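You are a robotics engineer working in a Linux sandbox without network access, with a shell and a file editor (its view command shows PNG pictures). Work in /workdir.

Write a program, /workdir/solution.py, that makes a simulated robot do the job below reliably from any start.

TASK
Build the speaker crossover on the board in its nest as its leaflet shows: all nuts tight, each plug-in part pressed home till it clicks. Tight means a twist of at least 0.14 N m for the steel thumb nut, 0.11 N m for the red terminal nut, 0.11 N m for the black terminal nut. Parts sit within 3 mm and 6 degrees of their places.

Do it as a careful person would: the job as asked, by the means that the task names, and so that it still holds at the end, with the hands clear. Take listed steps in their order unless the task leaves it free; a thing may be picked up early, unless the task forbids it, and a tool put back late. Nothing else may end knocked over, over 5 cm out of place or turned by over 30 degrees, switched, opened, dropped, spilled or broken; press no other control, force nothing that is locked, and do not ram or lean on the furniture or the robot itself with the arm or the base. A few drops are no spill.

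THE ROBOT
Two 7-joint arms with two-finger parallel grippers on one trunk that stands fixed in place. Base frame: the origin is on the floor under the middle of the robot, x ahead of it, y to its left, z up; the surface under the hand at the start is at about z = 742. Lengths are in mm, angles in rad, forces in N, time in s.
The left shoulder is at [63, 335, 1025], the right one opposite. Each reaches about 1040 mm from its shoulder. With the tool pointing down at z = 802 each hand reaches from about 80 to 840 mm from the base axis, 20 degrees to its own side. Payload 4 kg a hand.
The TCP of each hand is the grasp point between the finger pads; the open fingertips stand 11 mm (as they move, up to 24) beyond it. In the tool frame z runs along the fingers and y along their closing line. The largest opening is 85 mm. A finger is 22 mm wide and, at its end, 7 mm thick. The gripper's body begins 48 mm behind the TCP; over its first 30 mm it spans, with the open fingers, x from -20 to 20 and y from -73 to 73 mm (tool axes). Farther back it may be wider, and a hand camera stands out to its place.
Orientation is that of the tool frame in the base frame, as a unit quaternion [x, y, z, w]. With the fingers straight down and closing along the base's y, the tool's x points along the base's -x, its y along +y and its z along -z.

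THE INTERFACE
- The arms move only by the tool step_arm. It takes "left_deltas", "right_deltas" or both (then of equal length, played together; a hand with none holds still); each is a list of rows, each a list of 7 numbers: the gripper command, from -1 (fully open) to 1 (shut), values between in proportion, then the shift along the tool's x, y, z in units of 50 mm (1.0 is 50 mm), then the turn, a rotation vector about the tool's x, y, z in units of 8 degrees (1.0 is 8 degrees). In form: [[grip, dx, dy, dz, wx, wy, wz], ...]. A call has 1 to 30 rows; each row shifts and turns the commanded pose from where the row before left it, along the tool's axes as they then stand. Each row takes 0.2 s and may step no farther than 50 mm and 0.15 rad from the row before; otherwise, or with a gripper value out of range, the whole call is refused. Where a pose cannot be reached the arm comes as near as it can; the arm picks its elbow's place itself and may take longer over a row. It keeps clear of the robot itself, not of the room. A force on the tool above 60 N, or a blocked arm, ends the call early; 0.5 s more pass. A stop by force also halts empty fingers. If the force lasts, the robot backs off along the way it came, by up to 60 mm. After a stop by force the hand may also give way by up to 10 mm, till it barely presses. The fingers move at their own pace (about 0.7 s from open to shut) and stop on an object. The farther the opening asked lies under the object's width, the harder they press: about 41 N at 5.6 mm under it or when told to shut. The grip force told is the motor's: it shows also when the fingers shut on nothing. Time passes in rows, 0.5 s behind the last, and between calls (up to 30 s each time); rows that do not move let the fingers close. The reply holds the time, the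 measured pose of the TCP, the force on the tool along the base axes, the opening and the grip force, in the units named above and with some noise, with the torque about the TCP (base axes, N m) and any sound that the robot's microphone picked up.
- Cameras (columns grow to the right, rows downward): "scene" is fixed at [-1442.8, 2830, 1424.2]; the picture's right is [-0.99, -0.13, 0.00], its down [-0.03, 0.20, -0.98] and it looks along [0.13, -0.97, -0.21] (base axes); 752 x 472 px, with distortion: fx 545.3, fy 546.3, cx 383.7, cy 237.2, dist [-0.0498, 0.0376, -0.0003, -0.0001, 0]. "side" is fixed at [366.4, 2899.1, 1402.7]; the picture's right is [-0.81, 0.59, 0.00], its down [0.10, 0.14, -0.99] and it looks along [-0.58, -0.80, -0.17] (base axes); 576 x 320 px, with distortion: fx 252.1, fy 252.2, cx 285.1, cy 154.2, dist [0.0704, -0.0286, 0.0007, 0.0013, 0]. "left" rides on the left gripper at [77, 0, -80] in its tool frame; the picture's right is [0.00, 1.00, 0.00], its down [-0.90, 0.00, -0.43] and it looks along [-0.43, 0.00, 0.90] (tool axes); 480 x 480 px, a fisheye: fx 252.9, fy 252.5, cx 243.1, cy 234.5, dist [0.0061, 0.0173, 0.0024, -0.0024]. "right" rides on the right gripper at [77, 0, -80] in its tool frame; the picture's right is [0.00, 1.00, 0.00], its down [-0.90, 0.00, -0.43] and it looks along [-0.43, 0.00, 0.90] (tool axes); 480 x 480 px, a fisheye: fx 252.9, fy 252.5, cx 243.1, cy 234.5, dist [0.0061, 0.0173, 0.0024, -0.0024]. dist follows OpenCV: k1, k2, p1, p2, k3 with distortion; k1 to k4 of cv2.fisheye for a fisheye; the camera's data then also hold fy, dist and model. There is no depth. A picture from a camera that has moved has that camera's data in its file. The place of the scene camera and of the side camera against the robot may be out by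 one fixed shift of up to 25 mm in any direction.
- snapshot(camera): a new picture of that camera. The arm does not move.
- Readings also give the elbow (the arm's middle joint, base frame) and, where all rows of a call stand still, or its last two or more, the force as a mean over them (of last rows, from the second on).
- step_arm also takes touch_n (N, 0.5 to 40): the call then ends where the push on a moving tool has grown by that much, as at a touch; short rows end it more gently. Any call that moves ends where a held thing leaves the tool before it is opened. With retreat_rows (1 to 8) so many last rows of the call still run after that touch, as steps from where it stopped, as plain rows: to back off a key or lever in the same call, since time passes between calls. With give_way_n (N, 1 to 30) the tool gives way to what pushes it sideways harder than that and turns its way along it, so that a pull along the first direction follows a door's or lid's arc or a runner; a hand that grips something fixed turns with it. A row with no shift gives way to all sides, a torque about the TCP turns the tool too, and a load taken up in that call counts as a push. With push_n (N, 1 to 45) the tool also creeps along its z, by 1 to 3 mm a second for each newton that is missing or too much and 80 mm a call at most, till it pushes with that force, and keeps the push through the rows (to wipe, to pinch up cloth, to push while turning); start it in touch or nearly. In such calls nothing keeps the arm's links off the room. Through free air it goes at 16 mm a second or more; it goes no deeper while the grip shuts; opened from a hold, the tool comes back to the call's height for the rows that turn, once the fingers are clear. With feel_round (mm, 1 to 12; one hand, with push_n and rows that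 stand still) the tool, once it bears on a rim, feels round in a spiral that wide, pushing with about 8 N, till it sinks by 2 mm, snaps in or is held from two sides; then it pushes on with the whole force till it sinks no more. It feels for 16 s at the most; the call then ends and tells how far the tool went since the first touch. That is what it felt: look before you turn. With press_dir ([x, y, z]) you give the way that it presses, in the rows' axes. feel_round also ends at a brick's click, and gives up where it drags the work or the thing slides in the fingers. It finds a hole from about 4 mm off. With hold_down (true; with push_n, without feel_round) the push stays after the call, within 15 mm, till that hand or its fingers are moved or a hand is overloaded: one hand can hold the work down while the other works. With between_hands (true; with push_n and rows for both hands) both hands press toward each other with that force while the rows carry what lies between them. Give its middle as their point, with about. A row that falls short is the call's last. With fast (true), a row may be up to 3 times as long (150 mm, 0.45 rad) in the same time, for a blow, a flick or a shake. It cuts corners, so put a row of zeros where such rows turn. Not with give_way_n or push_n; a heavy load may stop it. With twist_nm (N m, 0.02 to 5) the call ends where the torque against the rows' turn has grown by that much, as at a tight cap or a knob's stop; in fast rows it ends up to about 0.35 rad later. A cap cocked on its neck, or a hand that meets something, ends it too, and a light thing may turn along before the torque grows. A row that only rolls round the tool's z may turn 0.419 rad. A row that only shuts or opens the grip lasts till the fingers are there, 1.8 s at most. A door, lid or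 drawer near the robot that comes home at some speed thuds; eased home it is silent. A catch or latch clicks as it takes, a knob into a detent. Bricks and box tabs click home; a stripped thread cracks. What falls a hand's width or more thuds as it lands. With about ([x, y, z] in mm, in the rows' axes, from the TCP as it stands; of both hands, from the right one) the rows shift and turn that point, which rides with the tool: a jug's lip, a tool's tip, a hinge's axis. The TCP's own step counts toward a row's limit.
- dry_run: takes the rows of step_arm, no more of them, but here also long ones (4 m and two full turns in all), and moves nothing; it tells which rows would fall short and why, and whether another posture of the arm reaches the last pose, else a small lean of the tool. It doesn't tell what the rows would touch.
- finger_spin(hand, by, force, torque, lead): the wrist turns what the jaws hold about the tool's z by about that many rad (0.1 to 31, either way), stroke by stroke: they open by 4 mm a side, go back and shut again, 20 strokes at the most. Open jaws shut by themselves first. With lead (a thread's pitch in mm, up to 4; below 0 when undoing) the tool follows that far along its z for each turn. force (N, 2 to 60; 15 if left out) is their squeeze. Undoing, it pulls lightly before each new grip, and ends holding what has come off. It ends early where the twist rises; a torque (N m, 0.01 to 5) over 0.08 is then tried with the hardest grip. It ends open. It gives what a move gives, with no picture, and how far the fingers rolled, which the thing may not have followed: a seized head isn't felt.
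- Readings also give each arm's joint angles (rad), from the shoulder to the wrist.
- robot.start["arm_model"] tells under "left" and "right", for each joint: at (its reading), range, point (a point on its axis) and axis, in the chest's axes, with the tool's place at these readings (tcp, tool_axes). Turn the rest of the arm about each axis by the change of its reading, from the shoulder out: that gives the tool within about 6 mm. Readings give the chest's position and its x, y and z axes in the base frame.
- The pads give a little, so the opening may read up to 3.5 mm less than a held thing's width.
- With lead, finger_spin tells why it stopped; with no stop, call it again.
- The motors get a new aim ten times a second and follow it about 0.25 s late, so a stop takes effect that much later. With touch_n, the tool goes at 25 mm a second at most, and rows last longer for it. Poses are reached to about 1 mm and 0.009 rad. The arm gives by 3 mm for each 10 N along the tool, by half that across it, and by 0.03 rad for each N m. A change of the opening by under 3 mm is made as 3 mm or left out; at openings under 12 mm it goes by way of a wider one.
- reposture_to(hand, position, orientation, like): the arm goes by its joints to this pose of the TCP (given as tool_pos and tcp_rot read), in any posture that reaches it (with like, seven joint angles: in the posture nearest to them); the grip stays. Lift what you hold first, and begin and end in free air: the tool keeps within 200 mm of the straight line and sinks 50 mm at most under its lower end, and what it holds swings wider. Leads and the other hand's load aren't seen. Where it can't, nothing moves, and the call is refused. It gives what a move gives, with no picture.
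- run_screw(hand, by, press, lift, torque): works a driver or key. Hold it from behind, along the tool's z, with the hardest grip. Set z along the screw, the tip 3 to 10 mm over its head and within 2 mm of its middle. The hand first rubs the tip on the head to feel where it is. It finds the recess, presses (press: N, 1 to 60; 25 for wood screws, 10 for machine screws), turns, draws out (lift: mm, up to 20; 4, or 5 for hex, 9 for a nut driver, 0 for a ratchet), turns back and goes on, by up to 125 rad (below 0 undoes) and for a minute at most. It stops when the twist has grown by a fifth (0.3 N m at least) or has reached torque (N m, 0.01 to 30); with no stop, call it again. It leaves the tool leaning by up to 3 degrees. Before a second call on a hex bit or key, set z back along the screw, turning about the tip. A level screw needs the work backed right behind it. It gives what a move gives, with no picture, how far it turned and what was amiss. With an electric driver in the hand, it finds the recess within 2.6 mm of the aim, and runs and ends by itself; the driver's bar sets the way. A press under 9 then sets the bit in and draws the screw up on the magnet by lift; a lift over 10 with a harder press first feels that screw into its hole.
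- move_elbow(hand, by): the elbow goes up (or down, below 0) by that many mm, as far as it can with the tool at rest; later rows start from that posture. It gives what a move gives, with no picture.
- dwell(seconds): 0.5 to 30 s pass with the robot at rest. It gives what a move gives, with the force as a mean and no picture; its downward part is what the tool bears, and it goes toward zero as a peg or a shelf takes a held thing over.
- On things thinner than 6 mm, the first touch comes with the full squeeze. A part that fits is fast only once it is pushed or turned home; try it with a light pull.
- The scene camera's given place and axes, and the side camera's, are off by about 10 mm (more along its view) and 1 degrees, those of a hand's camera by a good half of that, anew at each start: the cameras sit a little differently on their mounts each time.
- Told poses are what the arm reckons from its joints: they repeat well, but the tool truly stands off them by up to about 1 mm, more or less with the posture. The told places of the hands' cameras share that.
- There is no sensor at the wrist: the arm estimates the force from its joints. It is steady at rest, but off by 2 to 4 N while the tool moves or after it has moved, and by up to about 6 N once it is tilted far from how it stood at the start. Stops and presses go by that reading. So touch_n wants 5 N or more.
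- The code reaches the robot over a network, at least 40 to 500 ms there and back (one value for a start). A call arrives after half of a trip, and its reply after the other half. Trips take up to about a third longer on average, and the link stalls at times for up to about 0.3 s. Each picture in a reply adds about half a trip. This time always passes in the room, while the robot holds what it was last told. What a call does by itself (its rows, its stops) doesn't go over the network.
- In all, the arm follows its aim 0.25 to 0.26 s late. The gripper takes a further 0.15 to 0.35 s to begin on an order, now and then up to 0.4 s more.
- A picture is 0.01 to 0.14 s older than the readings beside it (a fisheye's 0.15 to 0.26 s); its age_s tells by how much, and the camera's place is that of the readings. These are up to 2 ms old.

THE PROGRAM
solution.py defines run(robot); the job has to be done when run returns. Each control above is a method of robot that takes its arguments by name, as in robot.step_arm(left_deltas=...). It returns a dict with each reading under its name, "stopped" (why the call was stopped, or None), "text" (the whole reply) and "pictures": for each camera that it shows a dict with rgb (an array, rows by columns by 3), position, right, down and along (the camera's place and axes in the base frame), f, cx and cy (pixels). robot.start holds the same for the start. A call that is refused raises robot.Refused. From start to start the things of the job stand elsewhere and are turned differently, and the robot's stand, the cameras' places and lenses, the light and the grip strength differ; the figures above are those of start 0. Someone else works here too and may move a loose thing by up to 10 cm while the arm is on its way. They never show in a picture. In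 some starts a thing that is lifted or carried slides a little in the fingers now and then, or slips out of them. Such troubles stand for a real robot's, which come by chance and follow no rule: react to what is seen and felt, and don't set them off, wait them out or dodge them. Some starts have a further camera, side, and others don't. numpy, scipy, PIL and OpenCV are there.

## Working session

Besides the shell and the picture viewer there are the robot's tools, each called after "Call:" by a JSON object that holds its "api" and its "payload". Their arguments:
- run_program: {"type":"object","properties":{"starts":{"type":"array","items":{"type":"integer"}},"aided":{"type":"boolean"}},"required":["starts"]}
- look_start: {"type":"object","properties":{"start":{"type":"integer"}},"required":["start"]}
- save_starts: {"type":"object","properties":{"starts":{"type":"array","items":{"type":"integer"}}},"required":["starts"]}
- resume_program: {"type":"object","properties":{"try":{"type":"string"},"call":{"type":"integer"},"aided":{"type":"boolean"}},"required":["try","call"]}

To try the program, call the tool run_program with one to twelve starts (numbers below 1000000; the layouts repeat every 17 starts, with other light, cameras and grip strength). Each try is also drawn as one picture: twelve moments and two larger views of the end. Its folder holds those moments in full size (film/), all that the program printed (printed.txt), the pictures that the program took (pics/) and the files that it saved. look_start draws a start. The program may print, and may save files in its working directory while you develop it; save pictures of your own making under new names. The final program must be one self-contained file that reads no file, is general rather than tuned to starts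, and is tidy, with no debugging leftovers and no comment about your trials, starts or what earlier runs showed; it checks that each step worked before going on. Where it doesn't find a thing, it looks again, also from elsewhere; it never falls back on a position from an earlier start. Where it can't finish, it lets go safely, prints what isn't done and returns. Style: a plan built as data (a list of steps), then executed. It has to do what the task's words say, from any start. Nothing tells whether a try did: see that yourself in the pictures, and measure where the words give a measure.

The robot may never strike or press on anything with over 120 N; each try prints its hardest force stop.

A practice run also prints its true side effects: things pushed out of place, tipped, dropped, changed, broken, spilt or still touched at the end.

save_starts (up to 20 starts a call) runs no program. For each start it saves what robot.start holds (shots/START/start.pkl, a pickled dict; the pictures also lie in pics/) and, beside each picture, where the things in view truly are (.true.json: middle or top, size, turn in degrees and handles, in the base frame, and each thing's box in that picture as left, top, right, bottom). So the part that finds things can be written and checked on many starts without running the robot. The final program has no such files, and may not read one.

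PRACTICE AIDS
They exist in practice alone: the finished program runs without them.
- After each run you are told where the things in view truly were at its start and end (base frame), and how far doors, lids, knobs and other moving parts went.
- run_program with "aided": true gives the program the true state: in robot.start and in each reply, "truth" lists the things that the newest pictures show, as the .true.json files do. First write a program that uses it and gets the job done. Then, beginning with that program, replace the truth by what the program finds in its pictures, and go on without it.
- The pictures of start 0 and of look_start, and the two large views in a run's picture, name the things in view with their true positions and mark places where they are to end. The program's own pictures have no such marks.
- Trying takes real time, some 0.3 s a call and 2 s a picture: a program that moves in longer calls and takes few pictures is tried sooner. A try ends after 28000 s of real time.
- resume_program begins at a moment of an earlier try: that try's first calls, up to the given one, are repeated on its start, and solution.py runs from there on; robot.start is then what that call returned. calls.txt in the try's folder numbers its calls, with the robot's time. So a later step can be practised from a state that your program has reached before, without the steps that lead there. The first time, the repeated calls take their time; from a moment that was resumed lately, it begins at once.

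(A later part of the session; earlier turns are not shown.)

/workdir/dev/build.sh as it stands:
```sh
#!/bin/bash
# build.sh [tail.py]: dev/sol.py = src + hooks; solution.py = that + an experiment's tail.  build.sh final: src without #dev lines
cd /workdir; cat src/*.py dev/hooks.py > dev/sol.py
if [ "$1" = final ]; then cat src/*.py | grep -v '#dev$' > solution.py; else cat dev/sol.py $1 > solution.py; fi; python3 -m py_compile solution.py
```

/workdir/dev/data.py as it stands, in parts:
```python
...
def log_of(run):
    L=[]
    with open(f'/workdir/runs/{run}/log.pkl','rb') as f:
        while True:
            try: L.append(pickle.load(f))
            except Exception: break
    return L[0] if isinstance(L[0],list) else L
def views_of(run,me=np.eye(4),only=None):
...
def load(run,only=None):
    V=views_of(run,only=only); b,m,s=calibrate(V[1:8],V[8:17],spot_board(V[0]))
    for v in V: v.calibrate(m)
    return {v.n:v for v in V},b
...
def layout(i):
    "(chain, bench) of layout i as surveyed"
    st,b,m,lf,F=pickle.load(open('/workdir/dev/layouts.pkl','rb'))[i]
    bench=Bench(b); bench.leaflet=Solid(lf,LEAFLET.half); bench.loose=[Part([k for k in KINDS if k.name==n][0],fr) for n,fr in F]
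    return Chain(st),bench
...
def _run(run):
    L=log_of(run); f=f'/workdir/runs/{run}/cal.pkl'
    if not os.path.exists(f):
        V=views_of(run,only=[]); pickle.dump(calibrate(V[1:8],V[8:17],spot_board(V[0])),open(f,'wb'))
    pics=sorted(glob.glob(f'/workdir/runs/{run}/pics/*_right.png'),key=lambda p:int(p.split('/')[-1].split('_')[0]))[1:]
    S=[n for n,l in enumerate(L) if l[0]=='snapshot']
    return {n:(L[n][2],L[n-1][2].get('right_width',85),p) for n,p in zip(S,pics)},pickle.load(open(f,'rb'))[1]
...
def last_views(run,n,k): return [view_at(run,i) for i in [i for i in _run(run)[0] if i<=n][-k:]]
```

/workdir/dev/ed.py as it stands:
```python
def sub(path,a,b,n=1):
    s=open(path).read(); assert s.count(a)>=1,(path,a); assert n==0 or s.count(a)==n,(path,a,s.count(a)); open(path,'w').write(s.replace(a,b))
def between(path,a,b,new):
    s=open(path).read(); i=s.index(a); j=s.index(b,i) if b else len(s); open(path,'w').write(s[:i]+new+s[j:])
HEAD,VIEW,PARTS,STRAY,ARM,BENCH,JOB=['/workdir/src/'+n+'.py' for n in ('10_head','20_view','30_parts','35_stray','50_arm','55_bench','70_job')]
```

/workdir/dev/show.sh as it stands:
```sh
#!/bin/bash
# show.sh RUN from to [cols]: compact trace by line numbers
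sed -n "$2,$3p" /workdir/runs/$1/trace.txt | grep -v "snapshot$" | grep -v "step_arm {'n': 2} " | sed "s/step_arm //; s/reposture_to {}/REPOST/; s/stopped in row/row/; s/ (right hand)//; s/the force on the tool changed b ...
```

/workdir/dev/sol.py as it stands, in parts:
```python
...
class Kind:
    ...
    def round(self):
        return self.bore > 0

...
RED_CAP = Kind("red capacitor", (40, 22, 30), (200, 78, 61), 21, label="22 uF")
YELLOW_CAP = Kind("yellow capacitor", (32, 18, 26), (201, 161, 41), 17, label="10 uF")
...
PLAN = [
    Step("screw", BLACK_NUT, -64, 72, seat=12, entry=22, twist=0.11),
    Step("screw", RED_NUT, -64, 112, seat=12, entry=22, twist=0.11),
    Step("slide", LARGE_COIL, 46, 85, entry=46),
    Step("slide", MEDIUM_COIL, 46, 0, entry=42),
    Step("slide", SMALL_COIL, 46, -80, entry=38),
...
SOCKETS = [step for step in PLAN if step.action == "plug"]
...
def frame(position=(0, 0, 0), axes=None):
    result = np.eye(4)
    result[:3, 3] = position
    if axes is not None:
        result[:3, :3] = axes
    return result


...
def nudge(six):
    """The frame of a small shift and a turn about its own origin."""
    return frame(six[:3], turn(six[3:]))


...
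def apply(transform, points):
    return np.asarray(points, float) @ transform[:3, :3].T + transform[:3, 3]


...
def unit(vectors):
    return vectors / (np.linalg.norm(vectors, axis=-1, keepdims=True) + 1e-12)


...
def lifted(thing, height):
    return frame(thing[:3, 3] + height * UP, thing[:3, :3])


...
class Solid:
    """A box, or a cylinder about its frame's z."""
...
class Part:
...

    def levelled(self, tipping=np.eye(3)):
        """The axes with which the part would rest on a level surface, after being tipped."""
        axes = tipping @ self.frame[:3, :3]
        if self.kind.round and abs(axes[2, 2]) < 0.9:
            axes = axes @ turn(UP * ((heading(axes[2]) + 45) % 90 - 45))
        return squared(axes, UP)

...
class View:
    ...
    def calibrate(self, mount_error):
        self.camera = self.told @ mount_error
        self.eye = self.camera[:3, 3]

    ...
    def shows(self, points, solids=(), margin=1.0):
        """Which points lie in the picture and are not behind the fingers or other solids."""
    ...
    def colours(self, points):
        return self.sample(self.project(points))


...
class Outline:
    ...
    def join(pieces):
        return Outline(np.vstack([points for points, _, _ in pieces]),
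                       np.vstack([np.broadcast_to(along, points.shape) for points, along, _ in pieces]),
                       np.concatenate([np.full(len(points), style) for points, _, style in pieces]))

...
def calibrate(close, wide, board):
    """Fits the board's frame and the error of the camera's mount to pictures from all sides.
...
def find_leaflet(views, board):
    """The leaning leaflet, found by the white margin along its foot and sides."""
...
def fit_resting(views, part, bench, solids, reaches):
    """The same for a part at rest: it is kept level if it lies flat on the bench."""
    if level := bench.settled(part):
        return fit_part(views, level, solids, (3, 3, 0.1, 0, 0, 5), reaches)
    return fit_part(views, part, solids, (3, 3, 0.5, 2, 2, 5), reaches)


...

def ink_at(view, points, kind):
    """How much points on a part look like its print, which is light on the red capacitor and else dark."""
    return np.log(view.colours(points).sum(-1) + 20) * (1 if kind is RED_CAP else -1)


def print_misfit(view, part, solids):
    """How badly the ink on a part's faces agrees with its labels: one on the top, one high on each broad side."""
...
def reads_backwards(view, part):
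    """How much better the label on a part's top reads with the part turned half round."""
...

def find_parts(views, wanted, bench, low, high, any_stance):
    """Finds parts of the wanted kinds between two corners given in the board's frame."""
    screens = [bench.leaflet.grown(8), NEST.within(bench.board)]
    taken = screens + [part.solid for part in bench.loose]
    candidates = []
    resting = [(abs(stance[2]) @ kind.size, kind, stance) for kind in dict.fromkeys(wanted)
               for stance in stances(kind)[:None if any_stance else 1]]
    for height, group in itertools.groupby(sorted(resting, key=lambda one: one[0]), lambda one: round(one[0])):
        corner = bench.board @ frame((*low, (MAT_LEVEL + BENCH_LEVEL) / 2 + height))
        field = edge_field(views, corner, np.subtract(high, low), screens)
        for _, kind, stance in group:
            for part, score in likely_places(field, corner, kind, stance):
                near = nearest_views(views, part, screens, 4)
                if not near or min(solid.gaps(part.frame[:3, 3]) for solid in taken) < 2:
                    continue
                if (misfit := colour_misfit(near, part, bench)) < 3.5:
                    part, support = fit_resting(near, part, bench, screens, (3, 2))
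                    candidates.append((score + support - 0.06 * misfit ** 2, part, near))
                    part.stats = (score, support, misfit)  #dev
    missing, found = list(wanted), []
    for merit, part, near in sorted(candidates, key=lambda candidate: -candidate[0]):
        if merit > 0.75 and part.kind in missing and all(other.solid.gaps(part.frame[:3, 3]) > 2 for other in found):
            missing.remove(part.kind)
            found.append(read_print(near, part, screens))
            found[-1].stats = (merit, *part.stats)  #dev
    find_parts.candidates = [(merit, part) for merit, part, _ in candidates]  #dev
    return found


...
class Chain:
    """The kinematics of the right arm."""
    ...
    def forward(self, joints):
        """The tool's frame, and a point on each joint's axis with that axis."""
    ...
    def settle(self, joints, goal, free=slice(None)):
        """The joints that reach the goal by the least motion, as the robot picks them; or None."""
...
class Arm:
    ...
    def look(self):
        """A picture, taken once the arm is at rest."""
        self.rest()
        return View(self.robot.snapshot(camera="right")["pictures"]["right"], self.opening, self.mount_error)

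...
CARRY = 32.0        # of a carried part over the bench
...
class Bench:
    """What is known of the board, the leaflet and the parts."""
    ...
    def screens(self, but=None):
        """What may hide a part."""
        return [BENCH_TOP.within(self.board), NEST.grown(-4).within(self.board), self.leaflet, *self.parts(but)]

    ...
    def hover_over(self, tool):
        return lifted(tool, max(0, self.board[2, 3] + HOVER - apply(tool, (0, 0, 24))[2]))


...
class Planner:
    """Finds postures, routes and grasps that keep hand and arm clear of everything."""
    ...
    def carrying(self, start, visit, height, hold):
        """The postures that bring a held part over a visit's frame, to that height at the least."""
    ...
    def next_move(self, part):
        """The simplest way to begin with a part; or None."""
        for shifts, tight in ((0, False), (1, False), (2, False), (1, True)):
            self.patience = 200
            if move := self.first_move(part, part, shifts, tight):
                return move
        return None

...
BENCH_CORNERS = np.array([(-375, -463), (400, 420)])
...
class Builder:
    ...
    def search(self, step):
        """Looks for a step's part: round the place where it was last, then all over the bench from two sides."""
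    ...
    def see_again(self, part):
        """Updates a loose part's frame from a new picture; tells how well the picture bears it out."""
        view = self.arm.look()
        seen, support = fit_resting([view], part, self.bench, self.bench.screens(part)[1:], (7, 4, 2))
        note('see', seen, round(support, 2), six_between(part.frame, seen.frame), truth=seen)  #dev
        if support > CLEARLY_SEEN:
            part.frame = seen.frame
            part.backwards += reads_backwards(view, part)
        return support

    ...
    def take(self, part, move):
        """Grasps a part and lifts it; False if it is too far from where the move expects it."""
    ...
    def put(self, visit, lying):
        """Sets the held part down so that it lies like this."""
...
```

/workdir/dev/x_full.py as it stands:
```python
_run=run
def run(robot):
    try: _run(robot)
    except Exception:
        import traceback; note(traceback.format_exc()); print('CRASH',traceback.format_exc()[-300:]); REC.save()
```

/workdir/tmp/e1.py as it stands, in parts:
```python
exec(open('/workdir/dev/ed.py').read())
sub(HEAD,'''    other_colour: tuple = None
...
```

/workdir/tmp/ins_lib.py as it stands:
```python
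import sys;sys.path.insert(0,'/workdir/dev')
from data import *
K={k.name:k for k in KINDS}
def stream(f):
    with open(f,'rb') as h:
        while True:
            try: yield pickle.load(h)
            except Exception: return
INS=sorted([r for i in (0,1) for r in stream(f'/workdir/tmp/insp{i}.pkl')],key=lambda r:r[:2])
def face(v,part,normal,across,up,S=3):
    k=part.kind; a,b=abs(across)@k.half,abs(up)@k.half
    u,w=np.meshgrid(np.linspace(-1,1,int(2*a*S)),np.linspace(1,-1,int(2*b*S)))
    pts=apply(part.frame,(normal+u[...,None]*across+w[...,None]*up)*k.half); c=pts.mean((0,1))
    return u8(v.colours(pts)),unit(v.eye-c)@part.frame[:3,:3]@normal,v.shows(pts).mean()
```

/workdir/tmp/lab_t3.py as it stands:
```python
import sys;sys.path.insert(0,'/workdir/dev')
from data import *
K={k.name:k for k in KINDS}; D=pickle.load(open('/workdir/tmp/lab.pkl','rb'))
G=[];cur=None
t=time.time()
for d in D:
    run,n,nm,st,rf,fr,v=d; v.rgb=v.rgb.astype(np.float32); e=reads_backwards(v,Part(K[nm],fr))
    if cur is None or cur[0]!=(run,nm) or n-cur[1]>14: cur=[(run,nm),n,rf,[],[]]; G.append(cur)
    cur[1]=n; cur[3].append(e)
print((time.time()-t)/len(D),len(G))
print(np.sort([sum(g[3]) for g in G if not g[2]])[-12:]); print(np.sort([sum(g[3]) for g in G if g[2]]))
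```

View /workdir/tmp/a.png

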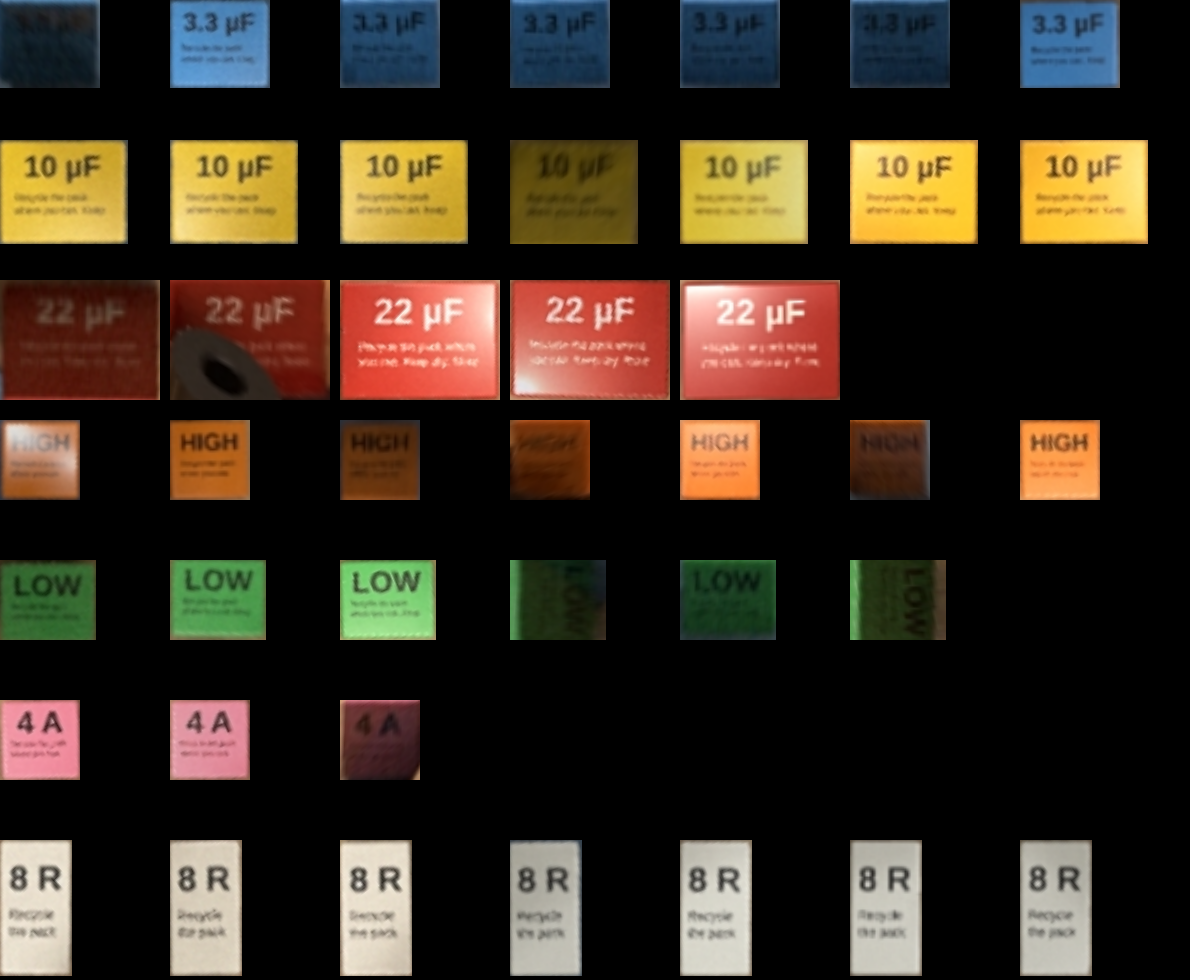

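```bash
cd /workdir; cat tmp/i0.txt tmp/i1.txt; cat >> tmp/ins_lib.py <<'EOF'
@functools.cache
def lettering(text):
    sheet = cv2.putText(np.zeros((120, 480), np.uint8), text, (20, 90), cv2.FONT_HERSHEY_SIMPLEX, 3, 255, 10)
    left, top, width, height = cv2.boundingRect(sheet)
    letters = np.float32(sheet[top:top + height, left:left + width])
    return [cv2.GaussianBlur(np.pad(cv2.resize(letters, size, interpolation=cv2.INTER_AREA), 2), (0, 0), 0.8)
            for size in itertools.product(range(34, 54, 2), range(10, 22, 2))]
def nccs(view,part,solids):
    x,y,z=np.eye(3); out=[]
    for normal,across,upward,low in ((z,x,y,-0.85),(y,-x,z,0.0),(-y,x,z,0.0)):
        u,v=np.meshgrid(np.linspace(-0.95,0.95,60),np.linspace(0.9,low,32))
        points=apply(part.frame,(normal+u[...,None]*across+v[...,None]*upward)*part.kind.half)
        f=unit(view.eye-points[16,30])@part.frame[:3,:3]@normal
        if f>0.3 and view.shows(points,solids).mean()>0.8:
            ink=np.log(view.colours(points).sum(-1)+20)*(1 if part.kind is RED_CAP else -1)
            ink=np.float32(ink-cv2.GaussianBlur(ink,(0,0),5))
            out.append(max(cv2.matchTemplate(ink,p,cv2.TM_CCOEFF_NORMED).max() for p in lettering(part.kind.label)))
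        else: out.append(np.nan)
    return out
EOF
cat > tmp/a3.py <<'EOF'
exec(open('/workdir/tmp/ins_lib.py').read())
out=[]
for run,n,nm,best,read,m,res,scr,T in INS:
    V=last_views(run,n,5); kind=K[nm]; S=[Solid(*s) for s in scr]
    N=np.array([[[nccs(v,Part(kind,best@nudge((0,0,0,0,a,0))@nudge((0,0,0,0,0,f))),S) for v in V] for f in (0,180)] for a in range(0,360,90)])
    old=int(np.argmax([(best@nudge((0,0,0,0,a,0)))[:3,2]@read[:3,2] for a in range(0,360,90)]))
    out.append((run,n,nm,m,N,old,best,T))
pickle.dump(out,open('tmp/ncc.pkl','wb')); print(len(out))
EOF
time python3 tmp/a3.py
```

```text
164
real	2m52.203s
user	2m45.447s
sys	0m0.276s
```

```bash
cd /workdir; cat tmp/i0.txt tmp/i1.txt; cat > tmp/a4.py <<'EOF'
exec(open('/workdir/tmp/ins_lib.py').read())
D=pickle.load(open('tmp/ncc.pkl','rb'))
for name,f in (('thr.45',lambda N:np.nansum(np.maximum(N-0.45,0),(2,3))),('sq',lambda N:np.nansum(np.maximum(N-0.35,0)**2,(2,3)))):
    print(name); M=[]
    for run,n,nm,m,N,old,best,T in D:
        S=f(N).max(1); new=S.argmax(); o=np.sort(S)[::-1]; M.append(o[0])
        k=K[nm]; sq=k.size[0]==k.size[2]
        if new!=old or o[1]>0.4*o[0] or (new%2 and not sq): print(' ',run,n,nm,round(m,2),'old',old,'new',new,S,[ (t['tilt'],t['foot_top_z']) for t in T],(best@nudge((0,0,0,0,90*new,0)))[2,:3])
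    print(np.percentile(M,[0,5,10,50]))
EOF
python3 tmp/a4.py
```

```text
done
done
thr.45
  015_start561 1090 green LOW plug 0.95 old 3 new 2 [0.02 0.   0.5  0.  ] [(180, [742.0, 762.0])] [ 0.01  0.   -1.  ]
  015_start561 1285 green LOW plug 0.86 old 3 new 2 [0.03 0.   0.44 0.  ] [] [-1.    0.01  0.  ]
  015_start568 1238 green LOW plug 0.97 old 3 new 2 [0.01 0.   0.58 0.  ] [] [ 0.01  0.01 -1.  ]
  015_start568 2167 white resistor 0.53 old 2 new 3 [0.05 0.   0.01 0.1 ] [] [0.86 0.51 0.  ]
[0.1  0.62 0.94 1.81]
sq
  015_start561 1090 green LOW plug 0.95 old 3 new 2 [0.03 0.01 0.25 0.  ] [(180, [742.0, 762.0])] [ 0.01  0.   -1.  ]
  015_start561 1285 green LOW plug 0.86 old 3 new 2 [0.03 0.01 0.21 0.  ] [] [-1.    0.01  0.  ]
  015_start568 1238 green LOW plug 0.97 old 3 new 2 [0.02 0.   0.31 0.01] [] [ 0.01  0.01 -1.  ]
  015_start568 2167 white resistor 0.53 old 2 new 3 [0.03 0.02 0.01 0.04] [] [0.86 0.51 0.  ]
[0.04 0.34 0.49 0.95]
```

```bash
cd /workdir; cat > tmp/a5.py <<'EOF'
exec(open('/workdir/tmp/ins_lib.py').read())
half=int(sys.argv[1]); old_read=sol.read_print; out=[]
def rp(views,part,solids):
    o=old_read(views,part,solids)
    if not part.kind.round:
        N=np.array([[[nccs(v,Part(part.kind,part.frame@nudge((0,0,0,0,a,0))@nudge((0,0,0,0,0,f))),solids) for v in views] for f in (0,)] for a in range(0,360,90)])
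        old=int(np.argmax([(part.frame@nudge((0,0,0,0,a,0)))[:3,2]@o.frame[:3,2] for a in range(0,360,90)]))
        B=[sum(print_misfit(v,Part(part.kind,part.frame@nudge((0,0,0,0,a,0))),solids) for v in views) for a in range(0,360,90)]
        out.append((run,part.kind.name,N,old,B))
    return o
sol.read_print=rp
for d in sorted(glob.glob('runs/01[35]_start*'))[half::2]:
    run=d.split('/')[1]
    try:
        V=views_of(run,only=[]); _run(run); b,m,s=pickle.load(open(d+'/cal.pkl','rb'))
    except Exception as e: print(run,e); continue
    if s<0.6: continue
    for v in V: v.calibrate(m)
    bench=Bench(b); bench.leaflet=find_leaflet(V[8:17],b)
    sol.find_parts(V[8:17],[s.kind for s in SOCKETS],bench,*BENCH_CORNERS,any_stance=False)
    pickle.dump(out,open(f'tmp/sv{half}.pkl','wb'))
print('done')
EOF
sed -i 's/^from data import \*/from data import *\nfrom data import _run/' tmp/ins_lib.py
export OMP_NUM_THREADS=1 OPENBLAS_NUM_THREADS=1; timeout 550 python3 tmp/a5.py 0 & timeout 550 python3 tmp/a5.py 1; wait
cat > tmp/a6.py <<'EOF'
exec(open('/workdir/tmp/ins_lib.py').read())
D=pickle.load(open('tmp/sv0.pkl','rb'))+pickle.load(open('tmp/sv1.pkl','rb')); print(len(D))
for name,f in (('thr.45',lambda N:np.nansum(np.maximum(N-0.45,0),(2,3))),('sq',lambda N:np.nansum(np.maximum(N-0.35,0)**2,(2,3)))):
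    print(name); M=[];bad=0
    for run,nm,N,old,B in D:
        S=f(N).max(1); new=S.argmax(); o=np.sort(S)[::-1]; M.append(o[0])
        if new!=old or o[1]>0.6*o[0]:
            bad+=1
            if bad<14: print(' ',run,nm,'old',old,'new',new,S,np.array(B))
    print(bad,np.percentile(M,[0,5,10,50]))
EOF
python3 tmp/a6.py
```

```text
done
done
216
thr.45
  013_start538 pink fuse old 2 new 2 [0.34 0.82 1.32 0.46] [-0.03 -0.05 -0.14 -0.06]
  015_start565 pink fuse old 0 new 3 [0.3  0.22 0.27 0.86] [-0.07 -0.01 -0.02 -0.06]
  015_start567 pink fuse old 1 new 1 [0.31 0.72 0.49 0.23] [-0.02 -0.09 -0.05 -0.  ]
3 [0.22 0.44 0.54 0.97]
sq
  015_start565 pink fuse old 0 new 3 [0.13 0.1  0.12 0.46] [-0.07 -0.01 -0.02 -0.06]
1 [0.1  0.19 0.24 0.47]
```

```bash
cd /workdir; grep -nE "fuse|backwards|TROUBLE|DROP|pressed|STEP 18" runs/015_start565/trace.txt | awk '/found.*fuse/||/STEP 17/{p=1} /STEP 17/{q=1} (q||/found.*fuse/){print} /STEP 18/{exit}' | cut -c1-200; for r in 558 559 560 561 562 563 564 565 566 567; do echo $r $(grep "backwards.*True" runs/015_start$r/trace.txt | awk '$2!="0.0"{printf "%s ",$2}'); done
```

```text
69:   found <pink fuse [ 298.2 -587.5  745.3] top=[ 0.59 -0.81  0.  ] x=36 [1.4  0.6  0.88 1.17]>
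1430:   STEP 17 pink fuse
1432:   move <pink fuse [ 298.2 -587.5  745.3] top=[ 0.59 -0.81  0.  ] x=36 [1.4  0.6  0.88 1.17]> 20 [-0.87  0.85  0.    1.42 -0.04  1.54 -0.05] [-0.57  1.15  0.    0.92  0.54  1.81 -2.54]
1437:   see <pink fuse [ 298.2 -587.8  745.2] top=[ 0.59 -0.8   0.  ] x=36 []> 1.0 [-0.18 -0.06  0.23  0.    0.16  0.  ]
1442:   see <pink fuse [ 297.5 -587.5  745.2] top=[ 0.59 -0.81  0.  ] x=36 []> 1.0 [-0.33  0.04 -0.68  0.   -0.3  -0.  ]
1445:   backwards 0.1 False
1458:   see <pink fuse [ 351.6 -717.   750.2] top=[0. 0. 1.] x=-83 []> 0.95 [ 1.13  0.39 -0.19  0.38  0.14  0.6 ]
1460:   move <pink fuse [ 351.6 -717.   750.2] top=[0. 0. 1.] x=-83 []> 10 [-0.93  0.61  0.    1.64 -0.    0.89 -0.52] None
1465:   see <pink fuse [ 351.6 -717.2  750.2] top=[0. 0. 1.] x=-84 []> 1.0 [ 0.22 -0.03  0.02  0.    0.   -1.28]
1470:   see <pink fuse [ 350.9 -716.8  750.2] top=[0. 0. 1.] x=-81 []> 0.9 [-0.45 -0.72 -0.01  0.    0.    3.35]
1473:   backwards 0.11 True
1508:   pressed False -0.48
1530:   search pink fuse 0 [ 506.52 -468.02  771.21] [0.8] [-223.44 -192.59   96.56  127.41]
1548:   inspected pink fuse [ 506.52 -468.02  771.21] <pink fuse [ 507.  -468.   770.1] top=[ 0.   -1.    0.01] x=105 []> 0.99 [0.92 0.41 0.21]
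1549:   TROUBLE the pink fuse is not home
1551:   move <pink fuse [ 507.  -468.   770.1] top=[ 0.   -1.    0.01] x=105 []> 10 [-0.3   0.57  0.    1.7   0.    0.86 -1.27] [-0.76  0.6   0.    1.65 -0.01  0.9  -0.46]
1556:   see <pink fuse [ 506.4 -468.1  770.3] top=[-0.04 -1.   -0.01] x=-39 []> 0.75 [ 0.15  0.55  0.1  -2.63 -1.15 -0.79]
1561:   see <pink fuse [ 506.5 -467.4  770.5] top=[-0.06 -1.   -0.03] x=-118 []> 0.69 [ 0.21 -0.07 -0.67 -1.13 -1.43  1.49]
1564:   backwards -0.22 False
1578:   see <pink fuse [ 411.1 -655.7  750.2] top=[ 0.32 -0.95 -0.  ] x=-79 []> 1.0 [-0.03  0.03 -0.53 -1.44  2.64 -0.34]
1581:   move <pink fuse [ 411.1 -655.7  750.2] top=[ 0.32 -0.95 -0.  ] x=-79 []> 10 [-0.88  1.    0.    0.99 -0.19  1.68 -0.33] [-0.85  1.04 -0.9   2.44  2.07  1.7  -2.84]
1586:   see <pink fuse [ 410.8 -656.1  750.2] top=[ 0.35 -0.94 -0.  ] x=-78 []> 1.0 [-0.    0.36  0.38  1.47  0.   -0.  ]
1591:   see <pink fuse [ 410.8 -655.6  750.2] top=[ 0.35 -0.94 -0.  ] x=-77 []> 0.98 [-0.01 -0.18 -0.52  0.08  0.   -0.  ]
1594:   backwards -0.47 False
1599:   DROP carry pink fuse [ 404.48 -640.47  775.12]
1602:   TROUBLE the pink fuse slipped out
1617:   search pink fuse 1 [ 375.47 -681.18  750.17] [0.69] [-322.71 -369.95   -2.71  -49.95]
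1636:   inspected pink fuse [ 375.47 -681.18  750.17] <pink fuse [ 375.4 -681.1  750.1] top=[ 0.9   0.44 -0.01] x=-115 []> 0.97 [0.87 0.79 0.  ]
1637:   move <pink fuse [ 375.4 -681.1  750.2] top=[ 0.9   0.44 -0.  ] x=-115 []> 10 [-0.48  0.86  0.    1.38  0.53  1.37  0.7 ] [-0.89  1.02  0.9   1.74 -1.36  1.75  2.78]
1642:   see <pink fuse [ 376.1 -680.8  750.2] top=[ 0.91  0.42 -0.  ] x=-116 []> 0.88 [ 0.   -0.07  0.81  1.05 -0.    0.  ]
1647:   see <pink fuse [ 375.3 -681.3  750.2] top=[ 0.91  0.42 -0.  ] x=-116 []> 1.0 [-0.02 -0.03 -0.97  0.09 -0.    0.  ]
1650:   backwards -0.24 False
1666:   see <pink fuse [ 370.2 -696.7  750.2] top=[-0.  0.  1.] x=26 []> 1.0 [-0.69 -0.56 -0.09  0.33  0.2   0.3 ]
1669:   move <pink fuse [ 370.2 -696.7  750.2] top=[-0.  0.  1.] x=26 []> 10 [-0.87  0.6   0.    1.66 -0.    0.89  1.33] None
1674:   see <pink fuse [ 370.7 -696.5  750.2] top=[-0.  0.  1.] x=24 []> 0.93 [ 0.51 -0.09  0.01  0.    0.   -2.39]
1679:   see <pink fuse [ 370.9 -696.5  750.2] top=[-0.  0.  1.] x=23 []> 0.86 [ 0.15 -0.05 -0.01  0.    0.   -0.42]
1682:   backwards -0.3 True
1709:   STEP 18 white resistor
558 -0.97 -0.96 -0.87 -1.27 0.4 -1.11 -0.52 -0.37 -0.38
559 -1.03 -1.03 -0.69 -1.1 -0.45 -1.21 -0.47 -0.33 -0.33
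560 -0.77 -0.82 -0.82 -1.26 -0.51 0.56 -0.45 -1.15 -0.35 -0.41 0.3
561 -0.74 -0.9 -0.64 -1.0 -0.82 -1.13 0.88 -0.52 0.09 -0.1 -0.09 -1.21 -0.46 -0.37 -0.34
562 -0.72 -0.99 -0.88 -1.14 -0.44 -1.02 0.77 -0.38 -0.37 -0.38
563 -0.9 -0.92 -0.82 -1.27 -0.59 0.39 -1.15 -0.3 0.27 -0.33
564 -0.93 -0.99 -0.65 0.85 -1.28 -0.56 -1.21 -0.28 -0.46 -0.35 -0.36
565 -0.99 -0.92 -0.76 -1.15 -0.47 -1.17 0.11 -0.3 -0.35 -0.34
566 -0.6 -0.94 -0.88 -0.8 -0.65 -1.24 -0.47 -0.38 -0.37
567 -0.98 0.95 -1.06 -0.94 -0.83 -0.44 -1.21 0.74 -0.53 -0.34 -0.41
```

```bash
cd /workdir; cat > tmp/e2.py <<'EOF'
exec(open('/workdir/dev/ed.py').read())
between(PARTS,'def ink_at(','def find_parts(views','''@functools.cache
def lettering(text):
    """Patterns of a text, in the sizes that it may have on a label seen as 60 by 32 points."""
    sheet = cv2.putText(np.zeros((120, 480), np.uint8), text, (20, 90), cv2.FONT_HERSHEY_SIMPLEX, 3, 255, 10)
    left, top, width, height = cv2.boundingRect(sheet)
    letters = np.float32(sheet[top:top + height, left:left + width])
    return [cv2.GaussianBlur(np.pad(cv2.resize(letters, size, interpolation=cv2.INTER_AREA), 2), (0, 0), 0.8)
            for size in itertools.product(range(34, 54, 2), range(10, 22, 2))]


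def legibility(view, part, solids):
    """How well a part's label reads where it should be: on its top, and high on each broad side."""
    x, y, z = np.eye(3)
    total = 0.0
    for normal, across, upward, lowest in [(z, x, y, -0.85), (y, -x, z, 0), (-y, x, z, 0)] if part.kind.label else []:
        u, v = np.meshgrid(np.linspace(-0.95, 0.95, 60), np.linspace(0.9, lowest, 32))
        points = apply(part.frame, (normal + u[..., None] * across + v[..., None] * upward) * part.kind.half)
        if unit(view.eye - points[16, 30]) @ part.frame[:3, :3] @ normal > 0.3 and view.shows(points, solids).mean() > 0.8:
            ink = np.log(view.colours(points).sum(-1) + 20) * (1 if part.kind is RED_CAP else -1)
            ink = np.float32(ink - cv2.GaussianBlur(ink, (0, 0), 5))
            match = max(cv2.matchTemplate(ink, pattern, cv2.TM_CCOEFF_NORMED).max() for pattern in lettering(part.kind.label))
            total += max(0, match - 0.35) ** 2
    return total


def read_print(views, part, solids):
    """The part with its top end where its print shows it to be."""
    length, _, height = part.kind.size
    choices = [part.turned(angle, 0).turned(0, half_turn)
               for angle in range(0, 360, 90 if abs(length - height) < 5 else 180) for half_turn in (0, 180)]
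    return max(choices, key=lambda choice: sum(legibility(view, choice, solids) for view in views))


''')
sub(HEAD,'''    def levelled(self''','''    def turned(self, about_y, about_z):
        return Part(self.kind, self.frame @ nudge((0, 0, 0, 0, about_y, about_z)))

    def levelled(self''')
sub(JOB,'''        view = self.arm.look()
        seen, support = fit_resting([view], part, self.bench, self.bench.screens(part)[1:], (7, 4, 2))''','''        view, screens = self.arm.look(), self.bench.screens(part)[1:]
        seen, support = fit_resting([view], part, self.bench, screens, (7, 4, 2))''')
sub(JOB,'part.backwards += reads_backwards(view, part)','part.backwards += legibility(view, part.turned(0, 180), screens) - legibility(view, part, screens)')
EOF
python3 tmp/e2.py; dev/build.sh dev/x_full.py
sed -i 's/e=reads_backwards(v,Part(K\[nm\],fr))/p=Part(K[nm],fr); e=legibility(v,p.turned(0,180),[])-legibility(v,p,[])/' tmp/lab_t3.py; python3 tmp/lab_t3.py; dev/show.sh 015_start568 2983 2995 220;  dev/show.sh 015_start568 3195 3213 220; dev/show.sh 015_start568 3243 3260 220; dev/show.sh 015_start568 3290 3310 220
```

```text
0.04004255019019994 200
[-0.18 -0.17 -0.17 -0.17 -0.16 -0.15 -0.15 -0.13 -0.13 -0.01  0.    0.4 ]
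[-1.91 -0.73 -0.67 -0.65 -0.64 -0.58 -0.58 -0.5  -0.49 -0.47 -0.47 -0.45 -0.43 -0.43 -0.42 -0.39 -0.38 -0.36 -0.36 -0.36 -0.36 -0.35 -0.34 -0.32 -0.3  -0.25 -0.24 -0.24
 -0.23 -0.23 -0.23 -0.22 -0.21 -0.21 -0.2  -0.13 -0.12 -0.01  0.17  0.19  0.22  0.22  0.22  0.22  0.23  0.24  0.25  0.25  0.26  0.26  0.27  0.29  0.29  0.31  0.34  0.35
  0.36  0.36  0.38  0.4   0.42  0.43  0.43  0.45  0.46  0.47  0.48  0.49  0.51  0.51]
   inspected white resistor [ 583.1  -467.1   771.25] <white resistor [ 579.3 -460.3  766.3] top=[ 0.1   0.99 -0.03] x=174 []> 0.67 [0.7  0.01 0.54] ERR [ 0.3 -0.3  0.3] tilt 90
   move <white resistor [ 579.3 -460.3  766.3] top=[ 0.1   0.99 -0.03] x=174 []> 34 [-0.03  0.91  0.45  1.11 -0.29  1.44 -2.8 ] [ 0.13  0.78  0.    1.32 -0.06  1.3   2.94]
#2454 t5426.0 {n: 1} [531.6,-466.8,821.7] F[0.9,1.0,0.5] wid=40.4 gri=0.1  
#2455 t5436.2 REPOST [579.9,-460.3,863.2] F[0.8,0.3,-0.4] wid=40.4 gri=0.0  
   see <white resistor [ 579.1 -460.8  766.1] top=[ 0.08  1.   -0.01] x=176 []> 0.94 [ 0.18 -0.2  -0.47 -1.13  1.22 -1.98] ERR [ 0.1 -0.8  0.1]
#2459 t5440.5 {n: 8,touch_n: 12} [579.3,-461.0,801.6] F[-2.7,0.9,6.5] wid=40.8 gri=1.0  
#2460 t5441.2 {n: 1,touch_n: 12} [579.4,-461.6,801.2] F[-2.9,-0.3,11.5] wid=41.2 gri=2.2  
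   lost
#2461 t5442.8 {n: 5} [578.6,-461.0,856.6] F[1.3,1.5,0.4] wid=40.4 gri=0.1  
#2462 t5443.7 {n: 1} [579.8,-461.9,863.8] F[1.4,1.9,0.3] wid=40.4 gri=0.1  
   inspected white resistor [ 583.19 -463.91  771.25] <white resistor [ 579.3 -459.8  766.4] top=[ 0.07  1.   -0.03] x=176 []> 0.75 [0.76 0.11 0.56] ERR [0.3 0.2 0.4] tilt 90
   move <white resistor [ 579.3 -459.8  766.4] top=[ 0.07  1.   -0.03] x=176 []> 34 [ 0.02  0.59  0.45  1.78 -0.55  0.63  0.67] [ 0.82  0.63  0.9   1.92 -0.75  0.67  0.41]
#2641 t5854.2 {n: 1} [531.4,-463.9,821.6] F[1.8,1.5,0.1] wid=40.4 gri=0.0  
#2642 t5856.2 REPOST [575.5,-459.1,863.1] F[1.6,0.5,-0.4] wid=40.4 gri=0.0  
   see <white resistor [ 579.1 -459.8  766.6] top=[ 0.06  1.   -0.04] x=177 []> 0.97 [ 0.15  0.2  -0.02  0.52  1.04  0.54] ERR [0.1 0.2 0.6]
#2646 t5860.5 {n: 8,touch_n: 12} [575.6,-459.8,800.7] F[0.6,1.1,5.2] wid=40.4 gri=0.2  
#2647 t5861.3 {n: 1,touch_n: 12} [575.7,-460.1,799.9] F[0.3,1.2,8.2] wid=40.8 gri=1.3  
   see <white resistor [ 579.1 -459.9  766.6] top=[ 0.05  1.   -0.06] x=177 []> 0.79 [ 0.03 -0.02 -0.14  1.14  0.51  0.19] ERR [0.1 0.1 0.6]
#2650 t5864.0 {n: 5,touch_n: 8} [575.7,-462.0,800.3] F[0.9,2.4,2.4] wid=40.4 gri=0.2 row 5: TOUCH 
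#2651 t5865.4 {n: 1} [576.0,-462.3,799.1] F[1.7,0.3,1.3] wid=0.0 gri=32.3  
#2652 t5866.8 {n: 1} [576.0,-462.4,799.1] F[1.6,0.2,1.4] wid=40.0 gri=0.1  
   lost
#2653 t5868.3 {n: 5} [575.9,-462.5,863.9] F[1.1,1.1,-1.8] wid=40.0 gri=0.1  
#2654 t5869.7 {n: 1} [576.0,-462.6,863.2] F[0.6,0.9,-2.0] wid=85.2 gri=0.1  
   inspected white resistor [ 579.1  -455.94  771.25] <white resistor [ 579.5 -454.7  766. ] top=[ 0.05  1.   -0.  ] x=177 []> 0.94 [0.93 0.15 0.38] ERR [0.5 0.3 0. ] tilt 90
   move <white resistor [ 579.5 -454.7  766. ] top=[ 0.05  1.   -0.  ] x=177 []> 34 [-0.24  0.7   0.    1.45  0.    0.99 -2.96] [ 0.17  0.62  0.    1.61 -0.    0.92  2.92]
#2683 t5933.0 {n: 1} [527.3,-456.1,821.4] F[0.6,1.4,0.0] wid=50.4 gri=0.0  
#2684 t5943.4 REPOST [579.5,-454.6,864.0] F[1.4,0.9,-0.7] wid=50.4 gri=0.1  
   see <white resistor [ 579.5 -454.9  766.1] top=[ 0.05  1.   -0.  ] x=177 []> 0.92 [-0.06  0.06 -0.19 -0.08  0.41 -0.61] ERR [0.5 0.1 0.1]
#2688 t5947.7 {n: 8,touch_n: 12} [580.8,-455.3,796.6] F[0.7,0.1,-0.5] wid=50.4 gri=0.0  
   see <white resistor [ 579.6 -454.5  766.1] top=[0.06 1.   0.  ] x=177 []> 0.97 [-0.02  0.01  0.33 -0.19 -0.63 -1.45] ERR [0.6 0.5 0.1]
#2691 t5950.4 {n: 4,touch_n: 8} [581.5,-455.4,796.6] F[-0.4,0.5,1.6] wid=50.4 gri=0.4 row 4: TOUCH 
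#2692 t5952.1 {n: 1} [580.4,-455.7,796.6] F[0.1,-0.1,-0.7] wid=0.0 gri=36.2  
#2693 t5953.7 {n: 1} [580.5,-455.8,796.8] F[0.1,0.0,-0.6] wid=50.4 gri=0.0  
   lost
#2694 t5955.6 {n: 5} [580.4,-455.3,864.0] F[1.7,0.1,-0.8] wid=50.4 gri=0.0  
#2695 t5956.8 {n: 1} [580.5,-455.3,864.0] F[1.5,0.1,-0.8] wid=85.2 gri=0.0  
   inspected white resistor [ 583.56 -458.55  771.25] <white resistor [ 579.8 -454.3  766.2] top=[ 0.06  1.   -0.  ] x=-4 []> 0.91 [0.9  0.12 0.16] ERR [ 0.8 -0.3  0.2] tilt 90
   move <white resistor [ 579.8 -454.3  766.2] top=[ 0.06  1.   -0.  ] x=-4 []> 34 [-0.24  0.7   0.    1.45  0.    0.99 -2.97] [ 0.17  0.62  0.    1.62 -0.    0.91  2.91]
#2724 t6029.7 {n: 1} [531.9,-458.1,821.3] F[1.1,1.5,0.0] wid=42.8 gri=0.0  
#2725 t6040.1 REPOST [579.5,-453.6,864.4] F[0.3,2.3,0.9] wid=42.8 gri=0.1  
   see <white resistor [ 579.4 -454.2  766.2] top=[ 0.05  1.   -0.  ] x=-3 []> 0.89 [-0.37 -0.07  0.12 -0.14 -0.97 -1.33] ERR [ 0.4 -0.2  0.2]
#2729 t6044.6 {n: 8,touch_n: 12} [579.3,-454.2,796.3] F[0.8,0.9,0.4] wid=42.8 gri=0.0  
   see <white resistor [ 579.4 -454.1  766.4] top=[0.05 1.   0.  ] x=-3 []> 1.0 [ 0.02 -0.18  0.06  0.49  0.38 -0.49] ERR [ 0.4 -0.1  0.4]
#2732 t6047.1 {n: 4,touch_n: 8} [579.9,-454.4,792.3] F[-0.2,2.6,3.7] wid=42.8 gri=0.4  
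#2733 t6048.0 {n: 2,touch_n: 8} [580.1,-454.2,792.0] F[-1.0,2.9,8.1] wid=43.2 gri=0.8  
#2734 t6049.0 {n: 2,touch_n: 8} [580.2,-454.2,792.1] F[-1.1,2.4,11.4] wid=43.2 gri=1.3  
#2735 t6050.7 {n: 1} [580.2,-454.7,792.4] F[-0.6,2.1,13.9] wid=34.0 gri=44.7  
   backwards 0.0 False
#2737 t6052.5 {n: 1} [580.4,-454.6,824.3] F[0.7,1.1,-0.7] wid=34.0 gri=44.9  
#2738 t6053.6 REPOST [580.1,-453.9,844.1] F[1.3,-0.4,-0.8] wid=34.0 gri=44.9  
#2739 t6056.3 REPOST [575.6,-430.6,851.6] F[1.0,1.4,-0.5] wid=34.0 gri=45.7  
```

```bash
cd /workdir; dev/show.sh 015_start569 958 975 220; cat > tmp/a7.py <<'EOF'
exec(open('/workdir/tmp/ins_lib.py').read())
L=log_of('015_start569'); ch,b=layout(569%17); ch=Chain(L[0][2]) if 'arm_model' in L[0][2] else ch
start=np.array(L[749][2]['right_joint angles']); print(start)
for step in PLAN[:13]:
    b.loose.remove(next(p for p in b.loose if p.kind is step.kind)); b.done.append(step)
part=next(p for p in b.loose if p.kind is YELLOW_CAP); pl=Planner(ch,b); mv=pl.next_move(part); print(part,mv.take.joints,mv.put.joints)
b.loose.remove(part)
t=ch.forward(start)[0]; print(t[:3,3],b.hover_over(t)[:3,3],mv.take.hover[:3,3],ch.settle(start,b.hover_over(t)))
for h in range(0,70,10): print(h,ch.settle(start,lifted(t,h)))
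sol.note=lambda *a:print(a)
s2=ch.settle(mv.take.joints,lifted(mv.take.tool,CARRY)); print(s2,ch.forward(s2)[0][:3,3]); print(len(pl.carrying(s2,mv.put,CARRY,mv.hold)))
EOF
python3 tmp/a7.py
```

```text
   STEP 13 yellow capacitor
#738 t2143.7 {n: 3} [553.8,-467.0,864.4] F[0.7,-0.4,-1.3] wid=22.9 gri=0.0  
   move <yellow capacitor [ 719.5 -662.9  751.1] top=[-0.62 -0.78 -0.  ] x=-38 [1.46 0.67 0.81 0.55]> 32 [-0.7   1.36  0.45  0.25 -1.1   1.64 -1.45] [-0.15  0.76  0.    1.93  1.39  0.91 -2.57]
#739 t2145.3 {n: 1} [554.0,-467.0,864.0] F[0.6,-0.2,-1.4] wid=48.1 gri=0.1  
#740 t2149.5 REPOST [711.7,-673.2,859.3] F[0.6,-0.2,-1.1] wid=48.1 gri=0.1  
   see <yellow capacitor [ 719.8 -663.1  751.1] top=[-0.58 -0.81 -0.  ] x=-35 []> 1.0 [ 0.35 -0.01  0.03 -0.    2.89 -0.  ] ERR [-0.2  0.9  0.1]
#743 t2152.3 {n: 3} [712.0,-672.7,814.6] F[0.9,-0.8,-1.0] wid=48.1 gri=0.0  
#744 t2154.7 {n: 8,touch_n: 12} [712.5,-672.7,777.0] F[0.5,-0.5,-1.0] wid=48.1 gri=0.1  
   see <yellow capacitor [ 719.9 -662.6  751.1] top=[-0.58 -0.81 -0.  ] x=-36 []> 0.98 [-0.2   0.01 -0.51 -0.   -0.36  0.  ] ERR [-0.1  1.4  0.1]
#747 t2158.0 {n: 4,touch_n: 8} [712.9,-672.9,769.6] F[0.9,-1.2,-1.3] wid=48.1 gri=0.0  
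#748 t2160.3 {n: 1} [712.8,-673.0,769.9] F[0.6,-1.2,-1.2] wid=31.9 gri=43.6  
   backwards -0.54 False
#749 t2161.7 {n: 3} [713.0,-672.6,802.5] F[1.3,-1.3,-0.3] wid=31.9 gri=43.8  
   high way
[-0.73  1.52  0.76  0.04 -1.42  1.67 -1.48]
<yellow capacitor [ 719.5 -665.9  751.1] top=[-0.62 -0.79 -0.  ] x=-38 []> [-0.45  1.01  0.    0.85  0.06  1.03 -0.24] [-0.08  0.71  0.9   1.78 -0.87  0.77  0.72]
[ 712.86 -673.04  802.45] [ 712.86 -673.04  858.98] [ 716.27 -663.37  863.3 ] None
0 [-0.73  1.52  0.76  0.04 -1.42  1.67 -1.48]
10 [-0.73  1.51  0.76  0.03 -1.42  1.68 -1.49]
20 None
30 None
40 None
50 None
60 None
[-0.45  1.07  0.    0.91  0.07  0.91 -0.25] [ 716.23 -663.35  802.57]
4
```

```bash
cd /workdir; for r in 558 559 560 561 562 563 564 565 566 567 568 569; do echo "== $r"; grep -E "DROP|TROUBLE|MISSED|lost|refused|leant|crack|high way|inspected|AT HOME|FAILED|STEP" runs/015_start$r/trace.txt | python3 -c "
import sys,re
out=[];cur=''
for l in sys.stdin:
    l=l.strip()
    if l.startswith('STEP'):
        if cur and '|' in cur: out.append(cur)
        cur=l[5:]
    elif l.startswith('inspected'): cur+='|i'+re.search(r'> ([-\d.]+) ',l).group(1)
    elif l.startswith('DROP'): cur+='|D'+l.split()[1][0]
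    elif l.startswith('TROUBLE'): cur+='|T:'+' '.join(l.split('(')[0].split()[-2:])
    else: cur+='|'+l[:7]
if '|' in cur: out.append(cur)
for o in out: print('  ',o[:200])
"; done
```

```text
== 558
   0 black terminal nut|Dc|T:slipped out|i0.77|T:slipped out|i0.78
   3 medium coil|T:slipped out|i0.92
   12 blue capacitor|MISSED 
   14 red capacitor|Dc|T:slipped out|i0.81
   15 orange HIGH plug|T:slipped out|i0.85
== 559
   0 black terminal nut|lost|i0.9
   12 blue capacitor|Dl|T:slipped out|i0.79|AT HOME
   16 green LOW plug|Dl|T:slipped out|i0.75|AT HOME
   18 white resistor|Dc|T:slipped out|i0.93
== 560
   0 black terminal nut|Dl|T:slipped out|i0.94|AT HOME
   1 red terminal nut|Dl|T:slipped out|i0.98|AT HOME
   3 medium coil|Dl|T:slipped out|i0.94|AT HOME
   4 small coil|Dc|T:slipped out|i0.9
   6 clamp disc|Dl|T:slipped out|i0.22|i0.21|i0.93|AT HOME
   11 blue capacitor|Dl|T:slipped out|i0.88|AT HOME
   12 blue capacitor|Dl|T:slipped out|i0.9|AT HOME
   15 orange HIGH plug|T:slipped out|i0.93|Dc|T:slipped out|i0.92
   18 white resistor|Dl|T:get there|T:white resistor|T:white resistor|T:white resistor|T:white resistor|T:white resistor|T:white resistor|T:white resistor|FAILED 
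   19 white resistor|i1.04|Dl|T:get there|T:white resistor|T:white resistor|T:white resistor|T:white resistor|T:white resistor|T:white resistor|T:white resistor|FAILED 
== 561
   1 red terminal nut|T:slipped out|i0.77
   12 blue capacitor|T:the fingers
   13 yellow capacitor|T:slipped out|i0.92
   14 red capacitor|Dc|T:slipped out|i0.86
   16 green LOW plug|T:slipped out|i0.95|T:the fingers|T:the fingers|i0.86|T:not home|Dc|T:slipped out|i0.9
   18 white resistor|T:not home|T:not home
== 562
   6 clamp disc|Dl|T:slipped out|i0.25|i0.14|i0.91|AT HOME
   10 steel thumb nut|Dc|T:slipped out|i0.62
   13 yellow capacitor|Dc|T:slipped out|i1.01|Dl|T:slipped out|i0.94|AT HOME
   16 green LOW plug|Dc|T:slipped out|i0.91
   18 white resistor|T:not home
   19 white resistor|Dc|T:slipped out|i0.94
== 563
   1 red terminal nut|Dl|T:slipped out|i0.98|AT HOME
   4 small coil|Dl|T:slipped out|i0.9|AT HOME
   7 clamp disc|Dl|T:slipped out|i0.18|i0.25|i0.28|i0.92|AT HOME
   11 blue capacitor|Dl|T:slipped out|i0.84|AT HOME
   14 red capacitor|MISSED 
   15 orange HIGH plug|Dc|T:slipped out|i0.94
   18 white resistor|Dc|T:slipped out|T:get there|i0.87
   19 white resistor|MISSED |MISSED 
== 564
   13 yellow capacitor|T:slipped out|i0.93|Dl|T:slipped out|i0.87|AT HOME
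   15 orange HIGH plug|Dl|T:slipped out|i0.82|AT HOME
   17 pink fuse|Dc|T:slipped out|i0.9
   18 white resistor|high wa
== 565
   0 black terminal nut|lost|i0.98
   1 red terminal nut|Dl|T:slipped out|i0.99|AT HOME
   3 medium coil|Dl|T:slipped out|i0.93|AT HOME
   9 steel thumb nut|Dl|T:slipped out|i0.87|AT HOME
   12 blue capacitor|high wa
   14 red capacitor|Dl|T:slipped out|T:get there|i0.87|AT HOME
   16 green LOW plug|Dl|T:slipped out|i0.84|AT HOME
   17 pink fuse|i0.99|T:not home|Dc|T:slipped out|i0.97|high wa
== 566
   1 red terminal nut|Dl|T:slipped out|i0.98|AT HOME
   2 large coil|Dc|T:slipped out|i0.97|Dl|T:slipped out|i0.95|AT HOME
   6 clamp disc|Dl|T:slipped out|i0.2|i0.26|i0.88|AT HOME
   14 red capacitor|Dc|T:slipped out|i0.96
   19 white resistor|Dl|T:get there|T:white resistor|T:white resistor|T:white resistor|T:white resistor|T:white resistor|T:white resistor|T:white resistor|FAILED 
== 567
   2 large coil|T:the fingers
   6 clamp disc|lost|i0.97
   9 steel thumb nut|Dl|T:slipped out|i0.23|i0.27|i0.23|i0.85|AT HOME
   10 steel thumb nut|Dl|T:slipped out|i0.82|AT HOME
   11 blue capacitor|T:slipped out|i0.97|Dl|T:slipped out|i0.84|AT HOME
   12 blue capacitor|Dc|T:slipped out|i1.03|high wa|MISSED 
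   15 orange HIGH plug|MISSED 
   16 green LOW plug|T:slipped out|i0.92
== 568
   0 black terminal nut|Dc|T:slipped out|i0.96
   1 red terminal nut|Dc|T:slipped out|i0.88
   2 large coil|T:slipped out|i0.96
   9 steel thumb nut|Dl|T:slipped out|i0.31|i0.87|AT HOME
   11 blue capacitor|Dc|T:slipped out|i0.96
   12 blue capacitor|MISSED 
   14 red capacitor|T:the fingers
   15 orange HIGH plug|Dl|T:slipped out|i0.89|AT HOME
   16 green LOW plug|T:slipped out|i0.97|T:the fingers|T:the fingers|T:the fingers|T:the fingers|T:the fingers|T:the fingers|Dc|T:slipped out|FAILED 
   17 pink fuse|Dc|T:slipped out|i0.99|Dl|T:slipped out|i0.87|AT HOME
   18 white resistor|Dc|T:slipped out|i0.88|T:get there|T:get there|Dc|T:slipped out|i1.0|T:get there|T:get there|T:get there|T:get there|FAILED 
   19 white resistor|i0.07|i0.08|i0.13|i0.27|i0.48|i0.09|i0.0|T:be found|i0.0|i0.53|lost|i0.85|lost|i0.4|i0.44|i0.08|i0.0|i0.04|i0.46|i0.25|i0.13|T:be found|i0.67|lost|i0.73|lost|i0.73|lost|i0.79|lost|i0
== 569
   3 medium coil|T:slipped out|i0.9|Dc|T:slipped out|i0.94
   10 steel thumb nut|Dl|T:slipped out|i0.86|AT HOME
   12 blue capacitor|Dl|T:slipped out|i0.76|AT HOME
   13 yellow capacitor|high wa
```

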